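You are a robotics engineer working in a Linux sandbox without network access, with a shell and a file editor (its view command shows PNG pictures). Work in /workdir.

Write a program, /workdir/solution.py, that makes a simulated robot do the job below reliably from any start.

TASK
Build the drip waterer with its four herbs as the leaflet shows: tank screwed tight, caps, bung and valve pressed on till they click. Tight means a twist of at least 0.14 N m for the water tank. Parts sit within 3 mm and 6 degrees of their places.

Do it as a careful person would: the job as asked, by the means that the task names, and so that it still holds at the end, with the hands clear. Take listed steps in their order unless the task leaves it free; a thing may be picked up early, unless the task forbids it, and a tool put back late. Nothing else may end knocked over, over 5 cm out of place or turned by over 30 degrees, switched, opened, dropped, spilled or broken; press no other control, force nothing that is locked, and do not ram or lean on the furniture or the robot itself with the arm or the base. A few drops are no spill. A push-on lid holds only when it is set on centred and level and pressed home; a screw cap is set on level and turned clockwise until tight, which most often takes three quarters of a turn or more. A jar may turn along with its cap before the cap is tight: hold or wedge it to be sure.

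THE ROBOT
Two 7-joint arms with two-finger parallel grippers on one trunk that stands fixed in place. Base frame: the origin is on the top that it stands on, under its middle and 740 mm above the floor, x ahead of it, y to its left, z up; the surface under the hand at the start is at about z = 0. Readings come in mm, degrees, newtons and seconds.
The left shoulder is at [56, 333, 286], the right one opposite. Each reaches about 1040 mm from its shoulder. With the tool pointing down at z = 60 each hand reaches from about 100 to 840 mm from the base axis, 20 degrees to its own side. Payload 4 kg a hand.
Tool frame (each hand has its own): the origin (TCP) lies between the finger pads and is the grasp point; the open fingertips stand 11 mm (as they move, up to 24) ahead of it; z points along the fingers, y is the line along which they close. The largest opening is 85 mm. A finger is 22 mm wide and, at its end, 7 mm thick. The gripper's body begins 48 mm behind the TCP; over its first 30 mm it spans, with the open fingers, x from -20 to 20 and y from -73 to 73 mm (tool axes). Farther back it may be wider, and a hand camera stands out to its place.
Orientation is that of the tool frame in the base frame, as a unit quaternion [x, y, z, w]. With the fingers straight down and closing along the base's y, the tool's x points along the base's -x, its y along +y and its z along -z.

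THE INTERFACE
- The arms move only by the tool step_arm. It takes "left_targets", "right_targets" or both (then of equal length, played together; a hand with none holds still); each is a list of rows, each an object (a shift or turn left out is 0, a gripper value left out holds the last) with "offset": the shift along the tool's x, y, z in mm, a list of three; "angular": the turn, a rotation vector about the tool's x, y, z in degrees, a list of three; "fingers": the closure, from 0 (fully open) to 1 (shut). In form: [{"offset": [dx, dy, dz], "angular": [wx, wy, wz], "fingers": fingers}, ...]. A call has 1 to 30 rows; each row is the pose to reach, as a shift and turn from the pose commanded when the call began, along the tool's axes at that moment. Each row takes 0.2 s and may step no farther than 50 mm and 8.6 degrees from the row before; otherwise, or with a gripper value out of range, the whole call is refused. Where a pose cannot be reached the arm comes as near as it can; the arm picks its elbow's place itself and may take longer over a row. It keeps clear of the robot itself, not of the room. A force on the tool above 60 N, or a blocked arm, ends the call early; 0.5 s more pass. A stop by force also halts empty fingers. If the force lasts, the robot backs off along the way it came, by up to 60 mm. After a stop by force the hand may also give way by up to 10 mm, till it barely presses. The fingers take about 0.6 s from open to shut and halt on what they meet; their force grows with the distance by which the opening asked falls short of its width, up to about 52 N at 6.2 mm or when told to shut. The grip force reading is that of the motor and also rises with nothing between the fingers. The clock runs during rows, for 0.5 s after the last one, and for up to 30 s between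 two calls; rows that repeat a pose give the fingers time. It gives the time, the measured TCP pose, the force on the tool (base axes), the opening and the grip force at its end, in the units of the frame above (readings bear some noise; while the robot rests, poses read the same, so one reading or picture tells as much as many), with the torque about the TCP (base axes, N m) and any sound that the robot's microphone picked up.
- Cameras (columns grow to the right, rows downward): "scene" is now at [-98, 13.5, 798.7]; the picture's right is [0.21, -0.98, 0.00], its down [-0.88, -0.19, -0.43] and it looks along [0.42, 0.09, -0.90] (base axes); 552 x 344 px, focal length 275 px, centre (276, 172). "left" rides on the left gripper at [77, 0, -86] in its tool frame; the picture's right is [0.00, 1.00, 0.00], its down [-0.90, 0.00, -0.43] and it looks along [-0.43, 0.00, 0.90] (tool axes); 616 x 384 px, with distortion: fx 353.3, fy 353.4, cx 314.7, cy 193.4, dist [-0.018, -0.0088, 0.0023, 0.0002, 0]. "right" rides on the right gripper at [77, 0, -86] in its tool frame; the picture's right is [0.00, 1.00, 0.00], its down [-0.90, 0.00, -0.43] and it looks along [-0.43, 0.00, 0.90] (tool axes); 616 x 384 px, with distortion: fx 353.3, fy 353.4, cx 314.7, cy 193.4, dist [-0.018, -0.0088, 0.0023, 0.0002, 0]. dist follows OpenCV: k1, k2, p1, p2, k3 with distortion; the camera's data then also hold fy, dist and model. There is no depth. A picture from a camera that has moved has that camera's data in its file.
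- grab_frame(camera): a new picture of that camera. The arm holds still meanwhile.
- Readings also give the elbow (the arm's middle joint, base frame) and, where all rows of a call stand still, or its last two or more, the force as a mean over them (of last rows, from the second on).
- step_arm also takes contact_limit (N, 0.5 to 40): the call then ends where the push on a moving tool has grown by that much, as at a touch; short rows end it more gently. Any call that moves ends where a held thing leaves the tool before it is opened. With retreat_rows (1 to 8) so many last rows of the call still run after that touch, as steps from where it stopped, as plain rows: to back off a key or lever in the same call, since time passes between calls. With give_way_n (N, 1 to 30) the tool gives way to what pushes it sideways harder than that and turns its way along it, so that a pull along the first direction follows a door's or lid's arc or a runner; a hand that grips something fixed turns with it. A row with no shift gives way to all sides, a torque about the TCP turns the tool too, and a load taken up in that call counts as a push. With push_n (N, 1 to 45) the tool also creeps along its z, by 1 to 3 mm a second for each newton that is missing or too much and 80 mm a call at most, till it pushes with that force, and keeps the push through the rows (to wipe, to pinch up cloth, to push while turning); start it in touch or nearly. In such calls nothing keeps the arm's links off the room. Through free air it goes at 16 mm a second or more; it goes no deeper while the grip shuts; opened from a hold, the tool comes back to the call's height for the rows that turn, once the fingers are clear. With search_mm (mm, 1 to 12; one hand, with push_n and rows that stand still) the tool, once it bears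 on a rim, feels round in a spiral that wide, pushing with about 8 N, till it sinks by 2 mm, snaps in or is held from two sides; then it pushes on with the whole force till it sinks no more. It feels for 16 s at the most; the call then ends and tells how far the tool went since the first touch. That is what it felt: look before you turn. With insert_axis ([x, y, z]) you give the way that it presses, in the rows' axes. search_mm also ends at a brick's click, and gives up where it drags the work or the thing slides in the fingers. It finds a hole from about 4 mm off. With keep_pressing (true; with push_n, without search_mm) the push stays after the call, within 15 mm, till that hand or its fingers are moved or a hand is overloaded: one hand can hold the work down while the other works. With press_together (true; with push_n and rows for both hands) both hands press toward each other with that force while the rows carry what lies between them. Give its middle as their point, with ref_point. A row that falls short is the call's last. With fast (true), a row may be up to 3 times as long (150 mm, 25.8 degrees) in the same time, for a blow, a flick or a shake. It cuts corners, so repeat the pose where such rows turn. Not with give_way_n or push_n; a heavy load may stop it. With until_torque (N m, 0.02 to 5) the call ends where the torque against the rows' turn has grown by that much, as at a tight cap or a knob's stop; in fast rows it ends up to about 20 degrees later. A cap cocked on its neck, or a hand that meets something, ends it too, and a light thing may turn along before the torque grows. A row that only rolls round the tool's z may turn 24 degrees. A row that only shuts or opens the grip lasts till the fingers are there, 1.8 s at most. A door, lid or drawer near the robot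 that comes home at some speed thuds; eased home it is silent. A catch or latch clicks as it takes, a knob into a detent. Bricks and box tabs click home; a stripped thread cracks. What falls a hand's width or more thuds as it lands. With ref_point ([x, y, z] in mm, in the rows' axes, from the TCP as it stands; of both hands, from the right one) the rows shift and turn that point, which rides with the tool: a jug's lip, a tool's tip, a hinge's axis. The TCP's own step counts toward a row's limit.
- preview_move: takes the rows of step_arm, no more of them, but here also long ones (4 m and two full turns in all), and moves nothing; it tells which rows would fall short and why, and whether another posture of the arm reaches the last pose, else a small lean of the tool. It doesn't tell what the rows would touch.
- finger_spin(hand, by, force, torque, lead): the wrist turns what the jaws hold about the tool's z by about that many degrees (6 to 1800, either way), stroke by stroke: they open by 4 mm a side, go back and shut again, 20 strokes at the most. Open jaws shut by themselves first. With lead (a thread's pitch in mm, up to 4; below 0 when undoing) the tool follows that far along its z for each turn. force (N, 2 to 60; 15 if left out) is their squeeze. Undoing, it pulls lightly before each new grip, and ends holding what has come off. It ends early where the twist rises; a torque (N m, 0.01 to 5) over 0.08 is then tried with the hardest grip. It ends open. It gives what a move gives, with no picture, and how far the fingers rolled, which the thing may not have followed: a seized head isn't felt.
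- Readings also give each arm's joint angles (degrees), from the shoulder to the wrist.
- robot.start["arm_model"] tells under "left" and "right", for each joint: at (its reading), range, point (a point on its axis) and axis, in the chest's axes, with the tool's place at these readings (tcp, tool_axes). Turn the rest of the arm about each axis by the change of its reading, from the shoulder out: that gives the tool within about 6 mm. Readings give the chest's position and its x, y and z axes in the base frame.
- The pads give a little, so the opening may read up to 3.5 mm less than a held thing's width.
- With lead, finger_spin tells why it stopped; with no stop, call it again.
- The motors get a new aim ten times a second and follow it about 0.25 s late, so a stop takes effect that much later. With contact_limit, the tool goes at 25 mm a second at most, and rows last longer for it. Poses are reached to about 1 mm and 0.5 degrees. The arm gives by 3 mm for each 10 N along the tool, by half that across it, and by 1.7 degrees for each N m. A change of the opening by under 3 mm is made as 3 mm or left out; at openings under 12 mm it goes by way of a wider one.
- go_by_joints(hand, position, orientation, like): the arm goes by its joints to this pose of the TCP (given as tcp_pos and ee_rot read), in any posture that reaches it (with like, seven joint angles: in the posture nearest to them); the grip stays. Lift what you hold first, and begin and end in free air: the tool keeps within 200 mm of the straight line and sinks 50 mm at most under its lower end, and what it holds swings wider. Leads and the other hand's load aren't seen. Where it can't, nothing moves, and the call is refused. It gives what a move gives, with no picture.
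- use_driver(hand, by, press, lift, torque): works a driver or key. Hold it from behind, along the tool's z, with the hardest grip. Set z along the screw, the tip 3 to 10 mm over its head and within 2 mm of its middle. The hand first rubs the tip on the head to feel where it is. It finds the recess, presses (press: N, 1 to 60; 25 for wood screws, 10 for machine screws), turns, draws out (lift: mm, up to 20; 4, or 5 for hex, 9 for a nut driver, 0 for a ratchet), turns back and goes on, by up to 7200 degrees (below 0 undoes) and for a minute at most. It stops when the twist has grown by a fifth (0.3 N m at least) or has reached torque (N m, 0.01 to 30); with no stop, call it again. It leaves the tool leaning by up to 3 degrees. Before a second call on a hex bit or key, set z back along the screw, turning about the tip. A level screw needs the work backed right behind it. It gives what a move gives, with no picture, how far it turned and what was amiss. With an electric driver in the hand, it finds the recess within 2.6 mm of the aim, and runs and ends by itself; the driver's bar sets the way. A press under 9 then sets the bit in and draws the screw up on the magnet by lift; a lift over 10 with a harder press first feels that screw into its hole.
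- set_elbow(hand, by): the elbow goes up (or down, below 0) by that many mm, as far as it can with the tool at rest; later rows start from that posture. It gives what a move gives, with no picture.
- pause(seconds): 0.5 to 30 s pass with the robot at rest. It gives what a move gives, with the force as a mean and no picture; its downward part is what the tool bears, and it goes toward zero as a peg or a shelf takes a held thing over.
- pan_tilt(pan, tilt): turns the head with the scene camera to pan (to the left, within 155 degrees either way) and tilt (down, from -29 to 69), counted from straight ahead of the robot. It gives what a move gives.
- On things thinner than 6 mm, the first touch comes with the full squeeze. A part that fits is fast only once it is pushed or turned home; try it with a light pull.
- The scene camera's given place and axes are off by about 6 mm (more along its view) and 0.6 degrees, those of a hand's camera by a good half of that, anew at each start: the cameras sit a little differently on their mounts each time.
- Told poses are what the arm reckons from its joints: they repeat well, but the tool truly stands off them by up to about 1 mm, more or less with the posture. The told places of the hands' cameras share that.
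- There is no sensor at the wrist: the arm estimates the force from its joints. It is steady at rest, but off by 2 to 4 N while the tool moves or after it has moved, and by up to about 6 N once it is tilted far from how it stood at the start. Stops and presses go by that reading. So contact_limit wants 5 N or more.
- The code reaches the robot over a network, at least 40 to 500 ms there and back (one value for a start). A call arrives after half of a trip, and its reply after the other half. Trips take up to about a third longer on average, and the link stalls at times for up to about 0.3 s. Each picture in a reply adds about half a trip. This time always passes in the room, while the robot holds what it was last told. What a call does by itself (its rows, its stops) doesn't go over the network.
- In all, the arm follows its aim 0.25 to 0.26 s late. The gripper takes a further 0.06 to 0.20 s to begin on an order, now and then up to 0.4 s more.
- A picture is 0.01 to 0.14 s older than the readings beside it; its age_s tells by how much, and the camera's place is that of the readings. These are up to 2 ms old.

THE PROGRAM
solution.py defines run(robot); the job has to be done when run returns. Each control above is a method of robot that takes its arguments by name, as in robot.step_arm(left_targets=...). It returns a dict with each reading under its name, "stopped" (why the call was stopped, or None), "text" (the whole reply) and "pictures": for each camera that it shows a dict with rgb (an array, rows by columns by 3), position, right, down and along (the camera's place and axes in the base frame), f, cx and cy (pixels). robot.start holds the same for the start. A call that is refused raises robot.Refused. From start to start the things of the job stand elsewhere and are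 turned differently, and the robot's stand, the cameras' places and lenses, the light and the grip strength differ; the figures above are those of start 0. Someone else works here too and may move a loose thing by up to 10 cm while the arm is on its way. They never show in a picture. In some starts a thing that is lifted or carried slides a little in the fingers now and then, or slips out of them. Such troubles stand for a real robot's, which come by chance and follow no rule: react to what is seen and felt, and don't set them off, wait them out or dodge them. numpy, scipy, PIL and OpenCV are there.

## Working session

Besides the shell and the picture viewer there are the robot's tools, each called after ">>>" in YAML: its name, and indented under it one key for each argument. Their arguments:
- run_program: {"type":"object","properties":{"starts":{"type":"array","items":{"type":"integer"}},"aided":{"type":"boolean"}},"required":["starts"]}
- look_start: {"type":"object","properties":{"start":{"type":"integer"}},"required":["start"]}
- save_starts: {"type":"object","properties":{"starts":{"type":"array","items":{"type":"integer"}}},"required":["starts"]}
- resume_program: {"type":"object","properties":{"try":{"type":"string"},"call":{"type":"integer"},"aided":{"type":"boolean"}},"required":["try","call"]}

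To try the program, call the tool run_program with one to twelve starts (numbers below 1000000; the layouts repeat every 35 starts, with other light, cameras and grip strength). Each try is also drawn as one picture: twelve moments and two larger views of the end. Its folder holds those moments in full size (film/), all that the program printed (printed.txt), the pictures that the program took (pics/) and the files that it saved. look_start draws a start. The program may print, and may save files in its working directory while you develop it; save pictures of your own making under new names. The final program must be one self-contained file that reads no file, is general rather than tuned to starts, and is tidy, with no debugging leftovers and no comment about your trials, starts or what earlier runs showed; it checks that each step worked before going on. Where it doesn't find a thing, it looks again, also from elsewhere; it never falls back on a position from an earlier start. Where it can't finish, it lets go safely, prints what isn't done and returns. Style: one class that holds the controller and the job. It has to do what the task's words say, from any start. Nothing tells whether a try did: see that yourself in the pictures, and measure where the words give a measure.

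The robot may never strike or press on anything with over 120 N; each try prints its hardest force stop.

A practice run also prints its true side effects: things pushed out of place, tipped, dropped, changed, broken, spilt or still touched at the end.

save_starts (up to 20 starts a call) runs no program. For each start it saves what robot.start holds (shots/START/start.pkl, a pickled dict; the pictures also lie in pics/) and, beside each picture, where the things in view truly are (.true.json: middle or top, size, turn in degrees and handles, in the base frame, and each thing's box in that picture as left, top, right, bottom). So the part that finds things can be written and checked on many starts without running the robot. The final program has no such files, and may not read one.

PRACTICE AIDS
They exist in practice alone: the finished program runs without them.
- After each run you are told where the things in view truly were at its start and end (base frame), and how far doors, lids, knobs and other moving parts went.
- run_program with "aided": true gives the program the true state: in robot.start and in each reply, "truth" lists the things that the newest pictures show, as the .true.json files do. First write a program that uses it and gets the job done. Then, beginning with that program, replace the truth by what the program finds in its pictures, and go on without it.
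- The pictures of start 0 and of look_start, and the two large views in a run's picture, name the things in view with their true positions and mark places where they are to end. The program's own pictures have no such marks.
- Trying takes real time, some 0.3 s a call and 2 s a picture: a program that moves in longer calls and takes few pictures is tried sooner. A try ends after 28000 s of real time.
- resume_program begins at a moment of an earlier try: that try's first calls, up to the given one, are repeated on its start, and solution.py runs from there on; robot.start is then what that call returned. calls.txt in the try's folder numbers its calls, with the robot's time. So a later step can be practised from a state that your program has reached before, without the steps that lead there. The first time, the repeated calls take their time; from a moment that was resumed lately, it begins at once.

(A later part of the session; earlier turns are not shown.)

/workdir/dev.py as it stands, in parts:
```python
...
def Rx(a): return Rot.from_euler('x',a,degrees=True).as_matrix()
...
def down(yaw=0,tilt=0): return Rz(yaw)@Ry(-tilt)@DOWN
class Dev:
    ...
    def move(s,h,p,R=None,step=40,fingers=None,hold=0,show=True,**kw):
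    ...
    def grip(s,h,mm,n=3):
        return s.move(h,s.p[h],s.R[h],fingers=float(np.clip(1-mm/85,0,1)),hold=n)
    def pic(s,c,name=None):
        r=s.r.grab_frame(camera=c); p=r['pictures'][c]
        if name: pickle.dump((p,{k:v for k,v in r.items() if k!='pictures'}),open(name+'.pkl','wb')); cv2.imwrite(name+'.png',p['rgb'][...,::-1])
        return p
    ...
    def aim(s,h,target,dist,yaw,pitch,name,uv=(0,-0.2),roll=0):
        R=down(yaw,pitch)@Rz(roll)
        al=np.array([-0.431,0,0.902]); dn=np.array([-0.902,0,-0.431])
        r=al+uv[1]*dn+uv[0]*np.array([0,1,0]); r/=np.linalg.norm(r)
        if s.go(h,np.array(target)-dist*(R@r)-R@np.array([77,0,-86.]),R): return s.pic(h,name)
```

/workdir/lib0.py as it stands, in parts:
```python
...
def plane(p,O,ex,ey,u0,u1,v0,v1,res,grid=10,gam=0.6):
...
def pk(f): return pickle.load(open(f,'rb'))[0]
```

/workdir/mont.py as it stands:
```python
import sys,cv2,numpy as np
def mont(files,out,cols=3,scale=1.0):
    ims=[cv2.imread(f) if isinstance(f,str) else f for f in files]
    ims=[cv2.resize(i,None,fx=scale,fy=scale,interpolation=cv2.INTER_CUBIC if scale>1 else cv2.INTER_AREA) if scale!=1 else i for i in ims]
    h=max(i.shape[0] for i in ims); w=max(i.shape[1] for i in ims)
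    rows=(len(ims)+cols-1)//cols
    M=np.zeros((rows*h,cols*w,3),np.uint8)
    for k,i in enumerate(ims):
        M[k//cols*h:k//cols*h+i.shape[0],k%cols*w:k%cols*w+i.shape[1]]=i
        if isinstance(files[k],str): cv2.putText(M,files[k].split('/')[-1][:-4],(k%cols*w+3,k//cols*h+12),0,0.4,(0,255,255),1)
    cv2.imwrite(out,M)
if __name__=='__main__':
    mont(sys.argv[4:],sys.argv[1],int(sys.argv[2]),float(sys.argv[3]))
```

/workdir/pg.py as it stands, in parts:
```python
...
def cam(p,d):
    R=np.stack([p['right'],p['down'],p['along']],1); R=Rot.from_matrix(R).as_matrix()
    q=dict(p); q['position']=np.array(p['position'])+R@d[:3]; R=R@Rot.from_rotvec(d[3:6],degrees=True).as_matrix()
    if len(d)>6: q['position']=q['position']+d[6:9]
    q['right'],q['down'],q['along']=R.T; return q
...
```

>>> run_program:
  starts: [0]

```text
start 0: the program ran to its end; ended at 325 s after 154 calls; force stops 0; side effects: none; picture: runs/008_start0/film.png
truly, at the start (base frame, mm): waterer base middle [243.0, 163.0, 22.0], turned -98.0 degrees; square post middle [462.0, -155.0, 79.0], turned -90.0 degrees; pipe cross middle [167.0, 487.0, 21.0], turned 109.0 degrees; potted herb middle [117.0, -36.0, 42.0], turned -41.0 degrees; dripper middle [312.0, -156.0, 6.0], turned 143.0 degrees; potted herb middle [65.0, -156.0, 42.0], turned -113.0 degrees; dripper middle [468.0, -231.0, 6.0], turned 121.0 degrees; potted herb middle [324.0, -9.0, 42.0], turned -53.0 degrees; dripper middle [219.0, -79.0, 6.0], turned 105.0 degrees; potted herb middle [353.0, -325.0, 42.0], turned -171.0 degrees; dripper middle [262.0, -277.0, 6.0], turned -58.0 degrees; tank strainer middle [533.0, 544.0, 16.0], turned 127.0 degrees; tank lid middle [574.0, 410.0,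 15.0], turned 69.0 degrees; dripper cap middle [217.0, -212.0, 10.0], turned -57.0 degrees; dripper cap middle [442.0, 28.0, 10.0], turned 162.0 degrees; dripper cap middle [414.0, 219.0, 10.0], turned -141.0 degrees
truly, at the end (base frame, mm): waterer base middle [243.0, 163.0, 22.0], turned -98.0 degrees; square post middle [462.0, -155.0, 79.0], turned -90.0 degrees; pipe cross middle [167.0, 487.0, 21.0], turned 109.0 degrees; potted herb middle [117.0, -36.0, 42.0], turned -41.0 degrees; dripper middle [311.0, -156.0, 6.0], turned 143.0 degrees; potted herb middle [65.0, -156.0, 42.0], turned -113.0 degrees; dripper middle [468.0, -231.0, 6.0], turned 121.0 degrees; potted herb middle [324.0, -9.0, 42.0], turned -53.0 degrees; dripper middle [219.0, -79.0, 6.0], turned 105.0 degrees; potted herb middle [353.0, -325.0, 42.0], turned -171.0 degrees; dripper middle [262.0, -277.0, 6.0], turned -58.0 degrees; tank strainer middle [533.0, 544.0, 16.0], turned 127.0 degrees; tank lid middle [574.0, 410.0, 15.0], turned 70.0 degrees; dripper cap middle [217.0, -212.0, 10.0], turned -57.0 degrees; dripper cap middle [442.0, 28.0, 10.0], turned 162.0 degrees; dripper cap middle [414.0, 219.0, 10.0], turned -141.0 degrees
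8.0, 52.7] pics []
left t 301.0 aim [360. 359. 182.] at [360.4 359.3 182.1] dR [ 0.1 -0.   0. ] F [0.1, -1.0, -2.0] M [0.04, 0.08, 0.06] open 85.3 0.0 stop None J [-129.0, -26.4, -99.8, 121.1, 149.1, -58.1, 52.7] pics []
left t 302.4 aim [360 359  92] at [359.4 359.1  91.4] dR [0.1 0.1 0. ] F [1.7, -1.4, -0.8] M [0.06, 0.41, 0.08] open 85.3 0.1 stop None J [-143.1, -35.0, -115.5, 129.2, 132.9, -44.8, 67.3] pics []
left t 305.7 aim [360 359  32] at [359.4 359.2  31.5] dR [0.1 0.1 0. ] F [0.0, -0.3, -1.1] M [-0.02, 0.13, 0.13] open 85.3 0.0 stop None J [-151.9, -42.0, -127.0, 132.3, 117.7, -36.9, 80.3] pics []
left t 307.8 aim [360. 359.  32.] at [359.4 359.1  31.7] dR [ 0.1 -0.   0. ] F [-0.2, -0.3, -1.0] M [-0.02, 0.12, 0.14] open 58.8 25.2 stop None J [-151.9, -41.9, -127.0, 132.4, 117.6, -36.9, 80.4] pics []
left t 310.0 aim [360 359 182] at [359.8 359.1 182.5] dR [ 0.1 -0.  -0.1] F [-0.1, -0.1, -3.5] M [-0.13, 0.08, 0.0] open 58.8 25.2 stop None J [-129.1, -25.9, -100.2, 121.1, 149.6, -57.9, 52.1] pics []
left t 312.8 aim [380. 330. 310.] at [379.8 329.9 309.4] dR [-0.2 -0.1 -0.2] F [0.0, 1.2, -3.1] M [-0.27, 0.13, -0.16] open 58.8 24.6 stop None J [-114.7, -12.6, -98.3, 102.2, 167.0, -76.3, 19.5] pics []
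REFUSED it found no way there; nothing moved
left t 315.2 aim [360. 359. 182.] at [359.7 359.2 182.2] dR [-0.2  0.   0.1] F [-0.5, -1.1, -1.0] M [0.13, 0.06, 0.09] open 58.8 25.2 stop None J [-137.8, -17.7, -116.2, 121.2, 159.8, -52.6, 40.0] pics []
left t 316.6 aim [360 359  52] at [359.7 358.7  51.5] dR [-0.1  0.   0.1] F [-0.6, -0.1, -0.6] M [-0.12, -0.06, 0.02] open 58.8 25.2 stop None J [-158.6, -33.6, -137.6, 131.8, 132.9, -30.8, 65.4] pics []
left t 318.4 aim [360.  359.   32.5] at [360.8 358.5  32. ] dR [-0.1  0.   0.1] F [0.5, 0.4, -1.0] M [-0.14, 0.23, 0.06] open 58.8 24.5 stop None J [-159.5, -37.2, -138.6, 132.3, 125.3, -29.5, 72.4] pics []
left t 321.1 aim [360.  359.   32.5] at [359.9 358.5  32.5] dR [-0.1  0.   0.1] F [0.9, 0.5, -0.8] M [-0.09, 0.19, 0.03] open 85.3 0.0 stop None J [-159.5, -37.1, -138.6, 132.4, 125.3, -29.5, 72.5] pics []
left t 322.5 aim [360 359 182] at [359.9 358.8 182.4] dR [-0.1 -0.1  0.1] F [-0.7, -0.4, -1.7] M [0.11, 0.01, -0.09] open 85.3 0.1 stop None J [-135.2, -19.1, -112.3, 121.3, 157.6, -53.3, 42.5] pics []
left t 324.5 aim [380. 330. 310.] at [379.9 330.1 310.2] dR [ 0.   0.  -0.3] F [0.9, -1.2, -1.5] M [0.09, 0.19, -0.09] open 85.3 0.0 stop None J [-114.5, -12.9, -97.9, 102.0, 166.9, -76.5, 19.8] pics []
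```

```bash
cd /workdir; d=runs/008_start0; grep -E "NO IK|REFUSED|>>" $d/printed.txt; grep -E " open [0-9.]+ [0-9]{2}" $d/printed.txt | awk '{for(i=1;i<=NF;i++) if($i=="open") print $1,$3,$(i+1),$(i+2)}' | uniq -f2 | head -50 | tr '\n' ';'; python3 - <<'E'
import cv2,glob,os
from mont import mont
d='runs/008_start0/'
ims=[]
for n in 'cap bung herb drip valve str lid cross tank'.split():
    for k in ('hand','side','under'):
        f=d+f'{n}_{k}.png'
        if os.path.exists(f):
            im=cv2.imread(f)
            if k!='hand': im=im[::-1,::-1]
            im=(255*(im/255.)**0.7).astype('uint8')[40:384,130:486].copy(); cv2.putText(im,n+k,(2,12),0,0.45,(0,255,255)); ims.append(im)
mont(ims,'tmp/a.png',5,1)
E
```

```text
   >> right hand out of reach, approached as far as the arm can: row 3 (row 3: joint 4 at its end (1 is at the shoulder); short by 18.0 mm and 0.0 degrees)
   >> right hand out of reach, approached as far as the arm can: row 1 (row 1: joint 4 at its end (1 is at the shoulder); short by 18.0 mm and 0.0 degrees)
   >> right hand out of reach, approached as far as the arm can: row 3 (row 3: joint 4 at its end (1 is at the shoulder); short by 18.0 mm and 0.0 degrees)
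   >> right hand out of reach, approached as far as the arm can: row 1 (row 1: joint 4 at its end (1 is at the shoulder); short by 6.0 mm and 0.0 degrees)
REFUSED it found no way there; nothing moved
REFUSED it found no way there; nothing moved
REFUSED it found no way there; nothing moved
   >> right hand out of reach, approached as far as the arm can: row 4 (row 4: the arm would meet the other arm; short by 31.0 mm and 0.0 degrees)
   >> right hand out of reach, approached as far as the arm can: row 1 (row 1: the arm would meet the other arm; short by 6.0 mm and 0.0 degrees)
REFUSED it found no way there; nothing moved
   >> right hand out of reach, approached as far as the arm can: row 13 (row 13: the arm would meet the other arm; short by 9.0 mm and 4.0 degrees)
   >> right hand out of reach, approached as far as the arm can: row 1 (row 1: the arm would meet the other arm; short by 5.0 mm and 0.0 degrees)
REFUSED it found no way there; nothing moved
REFUSED it found no way there; nothing moved
REFUSED it found no way there; nothing moved
   >> left hand out of reach, approached as far as the arm can: row 2 (row 2: joint 4, 5 at its end (1 is at the shoulder); short by 17.0 mm and 0.0 degrees)
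   >> left hand out of reach, approached as far as the arm can: row 1 (row 1: joint 4 at its end (1 is at the shoulder); short by 18.0 mm and 0.0 degrees)
   >> left hand out of reach, approached as far as the arm can: row 3 (row 3: joint 1, 4 at its end (1 is at the shoulder); short by 23.0 mm and 0.0 degrees)
   >> left hand out of reach, approached as far as the arm can: row 1 (row 1: joint 1, 4 at its end (1 is at the shoulder); short by 9.0 mm and 0.0 degrees)
REFUSED it found no way there; nothing moved
right 56.0 24.1 34.6;right 58.2 24.1 34.3;right 59.8 24.1 34.4;right 61.4 24.1 34.3;right 62.5 24.1 33.8;right 116.0 9.5 35.5;right 118.3 9.5 35.2;right 122.7 9.5 35.0;right 138.3 9.5 35.7;right 139.8 9.5 35.1;right 140.8 9.5 35.3;right 159.5 18.0 34.2;right 161.8 18.0 34.4;right 165.4 18.0 33.9;right 167.2 18.0 34.9;left 200.1 58.8 29.0;left 202.3 58.8 29.2;left 207.8 58.8 29.3;left 213.5 58.8 29.1;left 216.0 58.8 29.0;left 229.3 21.1 30.9;left 231.7 21.1 30.4;left 237.4 21.1 30.7;left 246.6 21.1 30.4;left 251.2 21.1 30.2;left 252.6 21.1 30.8;left 253.7 21.1 30.3;left 307.8 58.8 25.2;left 312.8 58.8 24.6;left 315.2 58.8 25.2;left 318.4 58.8 24.5;
```

View /workdir/tmp/a.png

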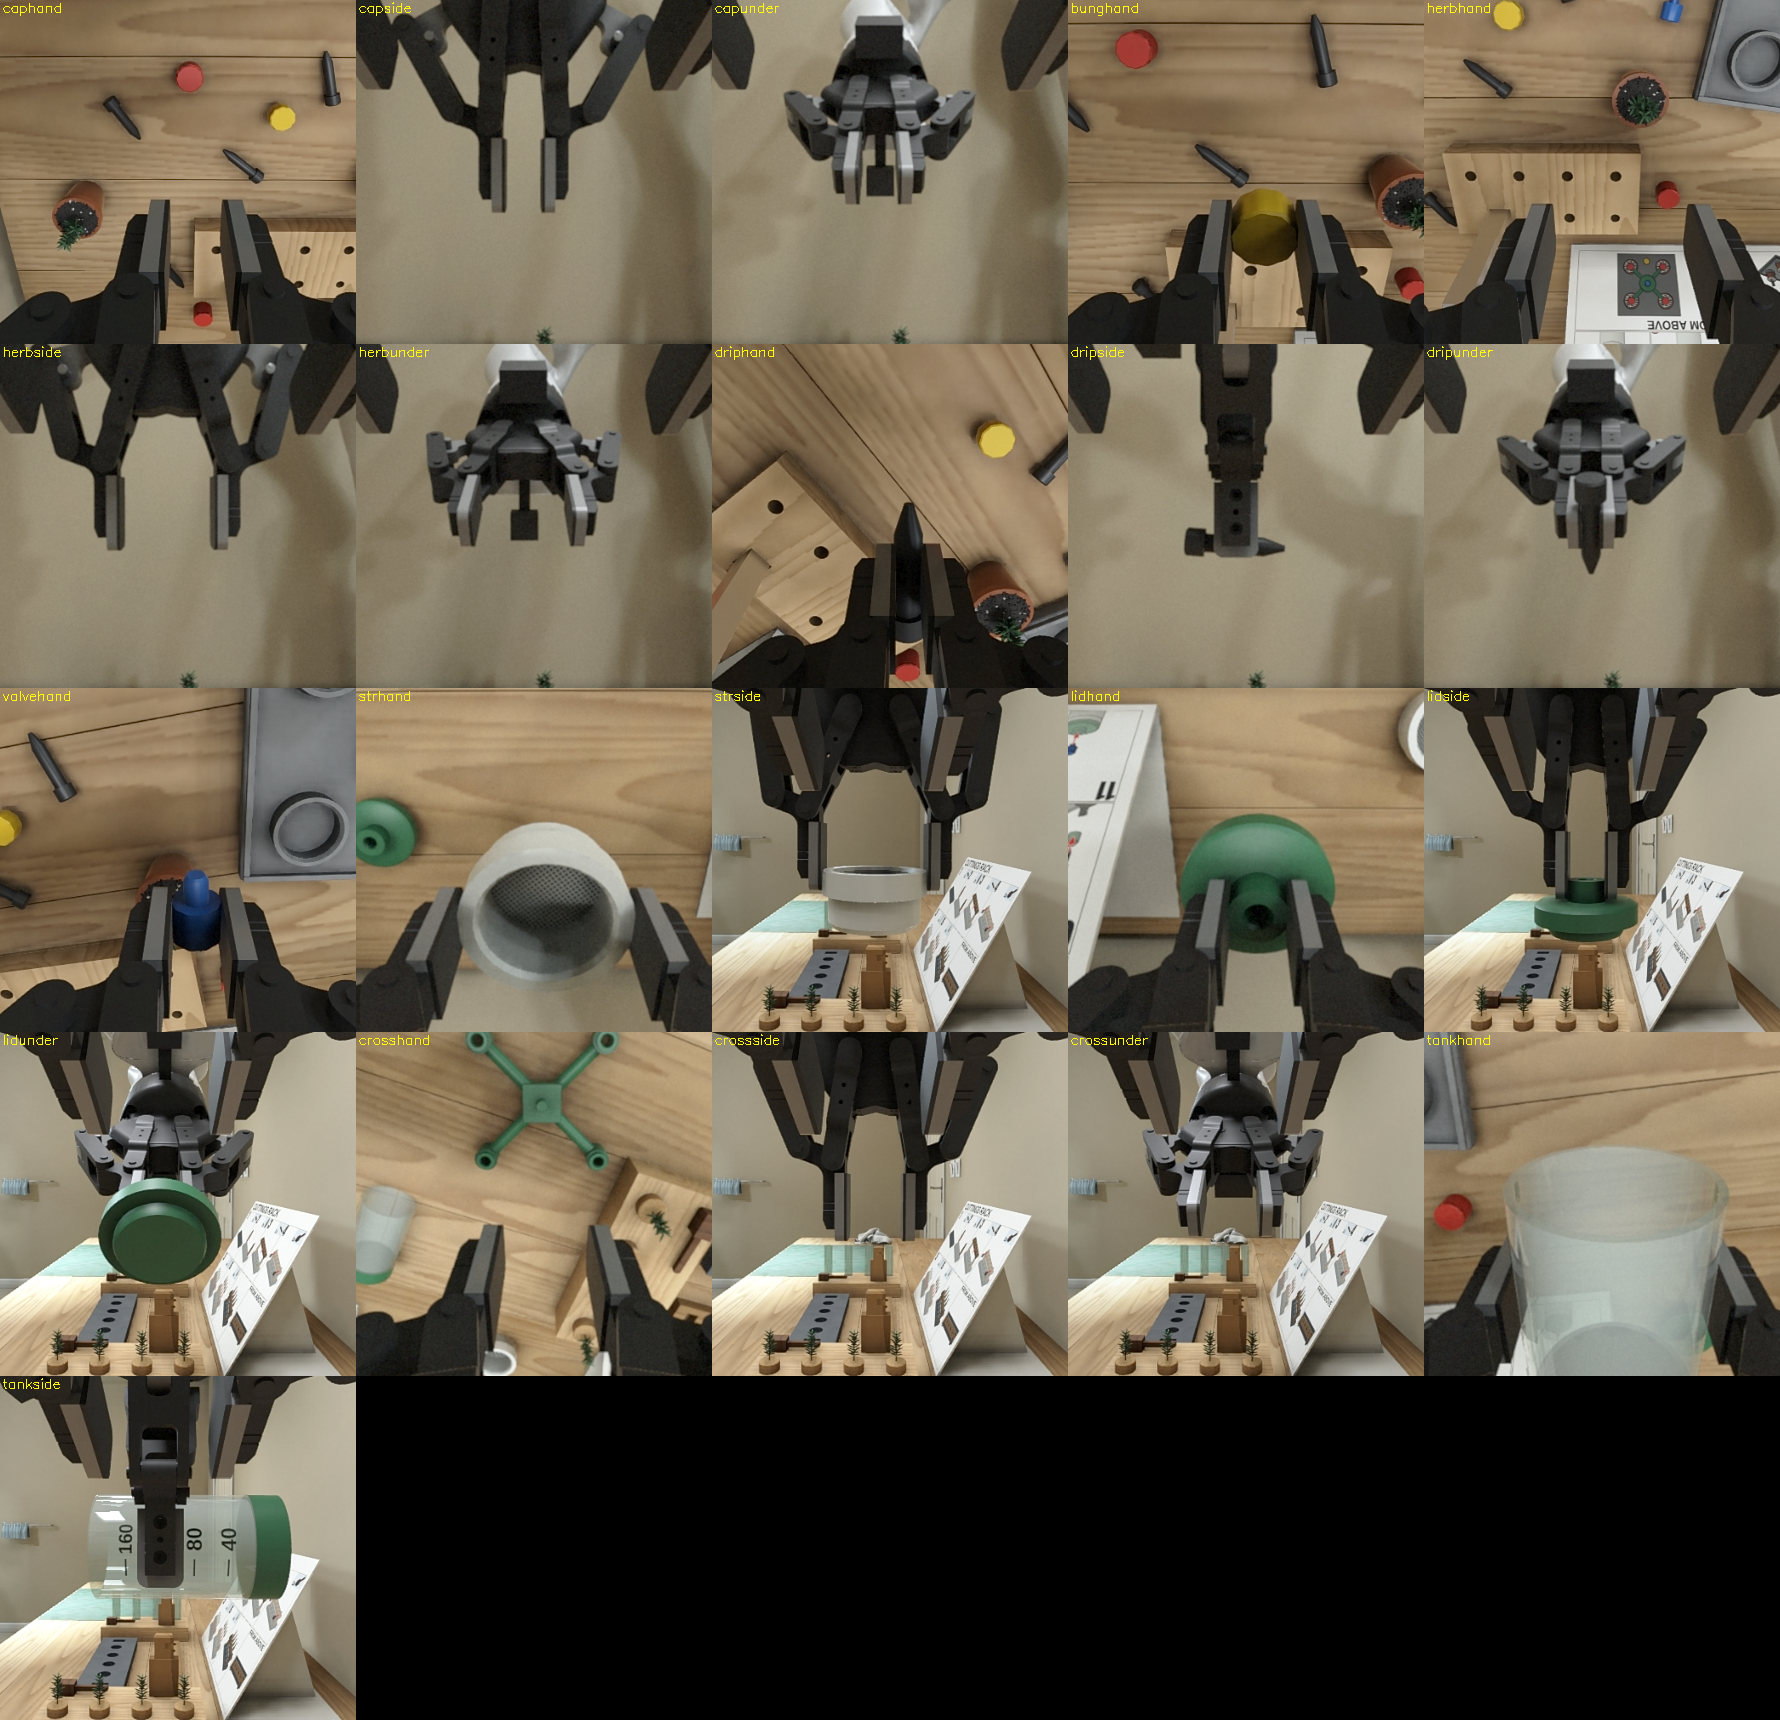

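```bash
cd /workdir; cat > solution.py <<'E'
import sys; sys.path.insert(0,'/workdir')
from dev import *
def run(robot):
    d=Dev(robot); W=(750,-555)
    go=d.go; d.go=lambda h,p,R: go(h,p,R,W)
    def cycle(h,o,name,x,y,z,yaw,op,grip,S,lying=False,up=150):
        R=down(yaw); sg=1 if h=='right' else -1
        d.go(h,[x,y,z+up],R); d.grip(h,op,1)
        d.move(h,[x,y,z+60],R); d.pic(h,name+'_pre')
        d.move(h,[x,y,z],R,step=20,contact_limit=10); d.grip(h,grip,4); d.move(h,[x,y,z+up],R,step=20); d.pic(h,name+'_hand')
        if d.go(h,S,down(0)):
            d.pic(o,name+'_side0')
            d.move(h,S,Rx(40*sg)@down(0)); d.pic(o,name+'_under'); d.move(h,S,down(0))
        if d.go(h,S,down(-90*sg if h=='right' else -90)): d.pic(o,name+'_side')
        d.go(h,[x,y,z+up],R); d.move(h,[x,y,z+20],R); d.move(h,[x,y,z+0.5],R,step=10); d.grip(h,op,3); d.move(h,[x,y,z+up],R)
    d.aim('left',[380,-100,280],220,-90,64.5,'x',uv=(0,-0.2))
    S=[380,-100,310]
    cycle('right','left','cap',323,-349,34,0,45,18,S)
    cycle('right','left','bung',447,-331,40,90,45,18,S,up=220)
    cycle('right','left','herb',298,-108,54,90,70,46,S)
    cycle('right','left','valve',341,-267,26,0,35,12,S,True)
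    d.go('right',[380,-150,330],down(0))
    d.go('left',[380,400,330],down(0))
    d.aim('right',[380,330,280],240,90,64.5,'x',uv=(0,-0.2))
    S=[380,330,310]
    cycle('left','right','cross',317,294,36,-1,55,30,S)
    d.go('left',S,down(0))
E
```

```text
(no output)
```

>>> run_program:
  starts: [2]

```text
start 2: the program ran to its end; ended at 255 s after 107 calls; force stops 0; side effects: none; picture: runs/009_start2/film.png
truly, at the start (base frame, mm): waterer base middle [309.0, 50.0, 22.0], turned -90.0 degrees; square post middle [462.0, -255.0, 79.0], turned -90.0 degrees; pipe cross middle [317.0, 294.0, 21.0], turned -1.0 degrees; potted herb middle [52.0, -116.0, 42.0], turned -7.0 degrees; dripper middle [446.0, 100.0, 6.0], turned 139.0 degrees; potted herb middle [104.0, 59.0, 42.0], turned -163.0 degrees; dripper middle [240.0, -286.0, 6.0], turned 160.0 degrees; potted herb middle [298.0, -108.0, 42.0], turned -82.0 degrees; dripper middle [342.0, -200.0, 6.0], turned -171.0 degrees; potted herb middle [222.0, -205.0, 42.0], turned -166.0 degrees; dripper middle [508.0, -273.0, 6.0], turned 59.0 degrees; tank strainer middle [517.0, 329.0, 16.0], turned 4.0 degrees; tank lid middle [450.0, 203.0, 15.0], turned -87.0 degrees; dripper cap middle [323.0, -349.0, 10.0], turned 6.0 degrees; dripper cap middle [158.0, -239.0, 10.0], turned -15.0 degrees; dripper cap middle [292.0, -196.0, 10.0], turned 108.0 degrees
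truly, at the end (base frame, mm): waterer base middle [309.0, 50.0, 22.0], turned -90.0 degrees; square post middle [462.0, -255.0, 79.0], turned -90.0 degrees; pipe cross middle [314.0, 288.0, 21.0], turned 6.0 degrees; potted herb middle [52.0, -116.0, 42.0], turned -7.0 degrees; dripper middle [446.0, 100.0, 6.0], turned 139.0 degrees; potted herb middle [104.0, 59.0, 42.0], turned -163.0 degrees; dripper middle [240.0, -286.0, 6.0], turned 160.0 degrees; potted herb middle [298.0, -108.0, 42.0], turned -82.0 degrees; dripper middle [342.0, -200.0, 6.0], turned -171.0 degrees; potted herb middle [222.0, -205.0, 42.0], turned -166.0 degrees; tank strainer middle [517.0, 329.0, 16.0], turned 4.0 degrees; tank lid middle [450.0, 203.0, 15.0], turned -87.0 degrees; dripper cap middle [281.0, -288.0, 10.0], turned 0.0 degrees; dripper cap middle [158.0, -239.0, 10.0], turned -15.0 degrees; dripper cap middle [292.0, -196.0, 10.0], turned 108.0 degrees; dripper cap middle [130.0, -123.0, 10.0], turned 54.0 degrees
1  0.1  0.1] F [0.0, -0.9, -1.0] M [0.33, 0.06, 0.09] open 55.0 0.1 stop None J [35.0, 32.4, 36.8, 141.7, 120.0, -21.9, 56.3] pics []
left t 223.4 aim [317. 294.  36.] at [317.  293.9  36. ] dR [-0.2  0.   0.1] F [0.4, -1.1, 1.0] M [0.32, 0.2, 0.04] open 38.1 47.9 stop None J [34.9, 32.3, 36.8, 141.7, 120.0, -21.9, 56.4] pics []
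left t 225.9 aim [317 294 186] at [317.2 294.4 186.4] dR [-0.2 -0.1  0.1] F [0.9, 0.0, -2.8] M [0.14, 0.17, 0.08] open 38.1 47.1 stop None J [81.4, 8.3, 83.1, 130.1, 168.8, -49.4, 9.8] pics []
left t 229.1 aim [380. 330. 310.] at [379.8 330.1 310.2] dR [0.  0.2 0.2] F [1.6, -0.7, -3.0] M [0.16, 0.27, -0.08] open 38.1 47.0 stop None J [77.4, 18.6, 100.0, 105.1, 161.4, -79.0, 26.7] pics []
left t 231.8 aim [380 330 310] at [379.8 330.  309.9] dR [-0.2 -0.2  0.1] F [-1.0, 0.5, -0.5] M [-0.06, -0.05, 0.0] open 38.1 47.9 stop None J [18.2, 22.9, 69.1, 106.1, 136.4, -102.1, 60.7] pics []
left t 234.3 aim [380 330 310] at [380.2 330.5 309.7] dR [ 0.2 -0.2 -0.1] F [0.1, -0.5, -1.6] M [0.05, -0.03, 0.04] open 38.1 47.4 stop None J [78.0, 18.8, 100.7, 105.4, 161.3, -78.6, 27.2] pics []
left t 239.9 aim [380. 330. 310.] at [379.9 329.9 309.7] dR [0.1 0.1 0.2] F [0.4, -0.7, -1.4] M [0.08, 0.1, -0.04] open 38.1 47.1 stop None J [78.1, 17.1, 98.9, 105.2, 162.8, -78.2, 114.8] pics []
left t 245.3 aim [317. 294. 186.] at [316.8 294.4 185.9] dR [0.  0.1 0.1] F [1.1, -0.6, -0.9] M [0.13, 0.17, -0.01] open 38.1 47.2 stop None J [80.9, 31.7, 103.9, 130.0, 145.2, -63.3, 43.6] pics []
left t 247.0 aim [317 294  56] at [317.  294.6  55.8] dR [-0.1 -0.1  0.1] F [0.4, -1.2, -0.3] M [0.09, 0.06, 0.07] open 38.1 47.4 stop None J [55.4, 41.2, 69.9, 141.4, 115.2, -43.2, 66.6] pics []
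left t 248.3 aim [317.  294.   36.5] at [316.8 294.2  36.3] dR [ 0.  0. -0.] F [-0.3, -1.8, -0.9] M [0.31, 0.04, 0.06] open 38.1 47.1 stop None J [52.1, 43.9, 65.1, 142.3, 108.4, -41.6, 72.0] pics []
left t 250.4 aim [317.  294.   36.5] at [316.8 294.1  36.4] dR [ 0.  0. -0.] F [-0.5, -1.7, -0.5] M [0.3, 0.04, 0.06] open 55.7 0.1 stop None J [52.2, 43.9, 65.2, 142.3, 108.5, -41.6, 72.0] pics []
left t 252.2 aim [317 294 186] at [317.7 294.1 186.6] dR [-0.1 -0.2 -0. ] F [1.9, 0.4, -1.6] M [0.12, 0.29, 0.0] open 55.7 0.0 stop None J [81.1, 31.9, 104.4, 130.1, 144.9, -63.4, 44.1] pics []
left t 254.3 aim [380. 330. 310.] at [380.1 329.6 310.4] dR [ 0.1  0.  -0.1] F [1.4, 0.0, -1.2] M [0.02, 0.26, -0.09] open 55.7 0.0 stop None J [77.6, 18.6, 100.0, 105.1, 161.4, -78.9, 26.8] pics []
```

```bash
cd /workdir; d=runs/009_start2; grep -E "NO IK|REFUSED|>>" $d/printed.txt; grep -E " open [0-9.]+ [0-9]{2}" $d/printed.txt | awk '{for(i=1;i<=NF;i++) if($i=="open") print $1,$3,$(i+1),$(i+2)}' | uniq -f2 | head -50 | tr '\n' ';'; python3 - <<'E'
import cv2,glob,os
from mont import mont
d='runs/009_start2/'
ims=[]
for n in 'cap bung herb valve cross'.split():
    for k in ('pre','hand','side0','side','under'):
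        f=d+f'{n}_{k}.png'
        if os.path.exists(f):
            im=cv2.imread(f)
            if k not in('hand','pre'): im=im[::-1,::-1]
            im=(255*(im/255.)**0.7).astype('uint8')[40:384,130:486].copy(); cv2.putText(im,n+k,(2,12),0,0.45,(0,255,255)); ims.append(im)
mont(ims,'tmp/a.png',5,1)
E
```

```text
   >> right hand out of reach, approached as far as the arm can: row 4 (row 4: joint 3, 7 at its end (1 is at the shoulder); short by 1.0 mm and 9.0 degrees)
REFUSED it found no way there; nothing moved
REFUSED it found no way there; nothing moved
right 71.2 24.0 29.8;right 74.3 24.0 29.1;right 82.6 24.0 29.5;right 87.7 24.0 29.3;right 93.3 24.0 29.5;right 101.3 24.0 28.8;right 118.8 49.3 18.1;right 121.5 49.3 18.9;right 127.7 49.3 18.4;right 130.3 49.3 18.7;right 138.5 49.3 18.6;right 145.1 49.3 18.5;right 146.4 49.3 18.1;right 162.8 20.5 50.8;right 165.3 20.5 51.4;right 169.2 20.5 50.6;right 171.7 19.8 50.5;right 174.3 19.8 50.8;right 187.8 19.8 50.7;right 189.6 19.8 50.9;right 190.9 19.8 50.4;left 223.4 38.1 47.9;left 225.9 38.1 47.1;left 229.1 38.1 47.0;left 231.8 38.1 47.9;left 234.3 38.1 47.4;left 239.9 38.1 47.1;left 245.3 38.1 47.2;left 247.0 38.1 47.4;left 248.3 38.1 47.1;
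```

View /workdir/tmp/a.png

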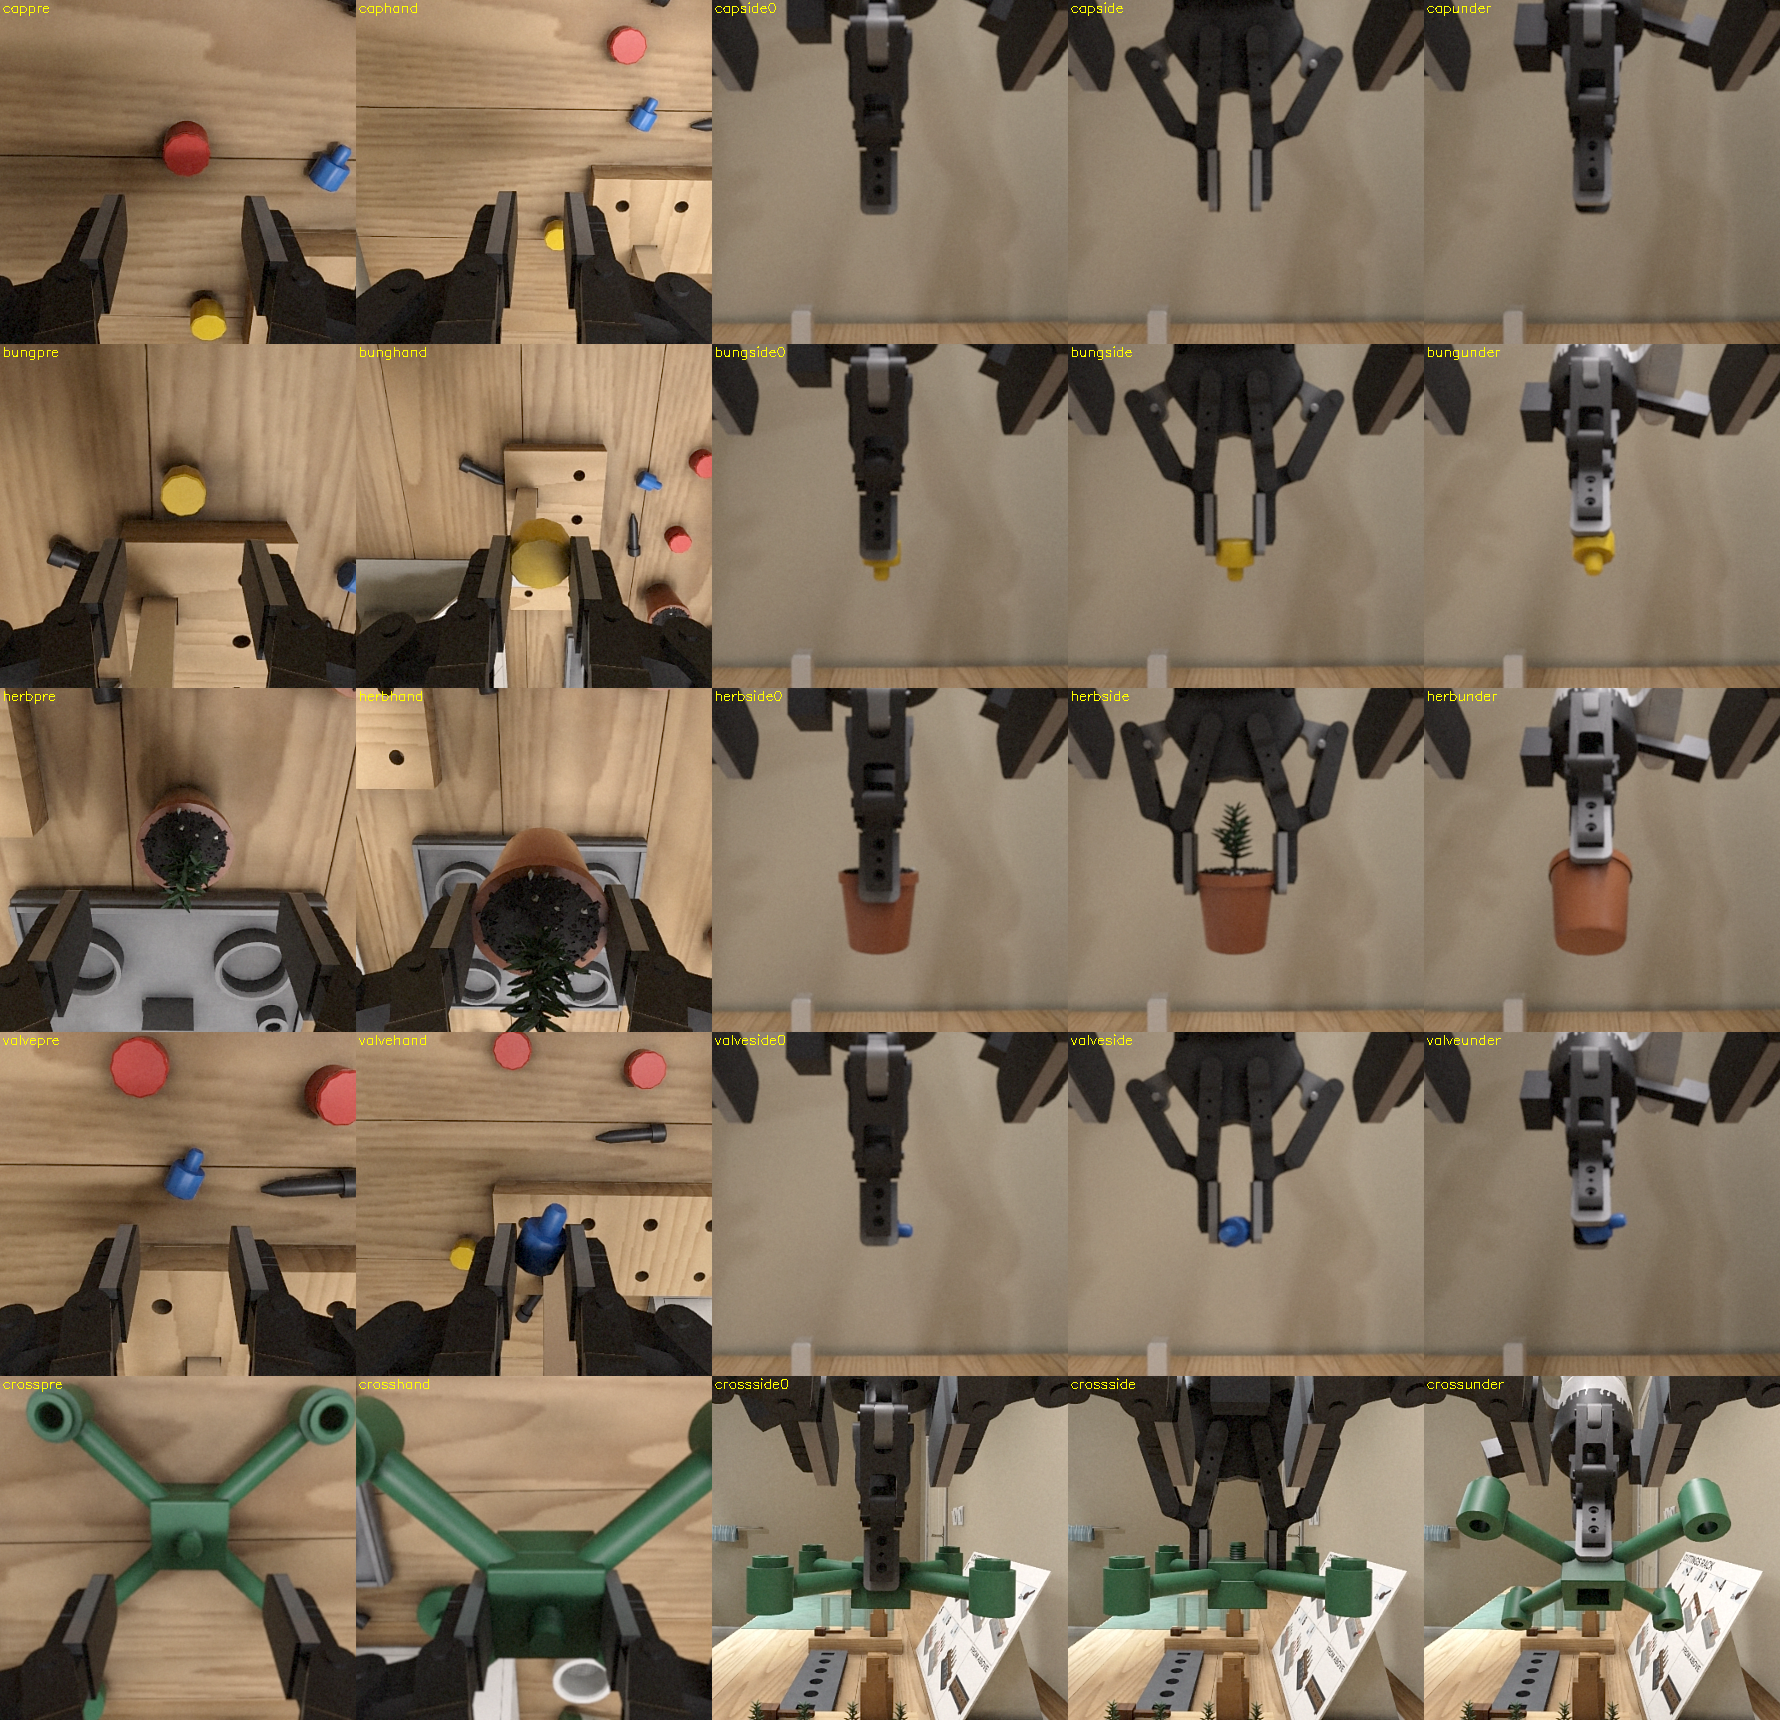

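```bash
cd /workdir; python3 - <<'E'
from lib0 import *
from mont import mont
from pg import cam
d='runs/009_start2/'; e='runs/008_start0/'
dl=[-0.81,0.14,-2.76,0.21,-0.33,0.18]
def P(f,O,sx,w=40,v0=-30,v1=50,res=0.135,dl=np.zeros(6)): return plane(cam(pk(f+'.pkl'),np.array(dl)),O,[sx,0,0],[0,0,-1],-w,w,v0,v1,res,grid=5)
ims=[P(d+'bung_side',[380,-100,310],-1,dl=dl),P(d+'herb_side',[380,-100,310],-1,v0=-15,v1=65,dl=dl),P(e+'drip_side',[380,-60,310],-1),
P(e+'str_side',[380,330,310],1),P(e+'lid_side',[380,330,310],1),P(d+'cross_side',[380,330,310],1)]
mont(ims,'tmp/a.png',3,1)
ims=[P(e+'tank_side',[380,330,310],1,w=80,v0=-40,v1=40,res=0.18),P(d+'cross_side',[380,330-58,310],1,w=80,v0=-20,v1=60,res=0.18),
 plane(pk(d+'cross_under.pkl'),np.array([380,330,310])+Rot.from_euler('x',-40,degrees=True).apply([0,0,-36]),[1,0,0],Rot.from_euler('x',-40,degrees=True).apply([0,1,0]),-80,80,-80,80,0.18,grid=5),
 plane(cam(pk(d+'valve_pre.pkl'),np.zeros(6)),[340,-267,9],[0,1,0],[1,0,0],-30,30,-30,30,0.07,grid=5)]
mont(ims,'tmp/b.png',2,1)
E
```

```text
(no output)
```

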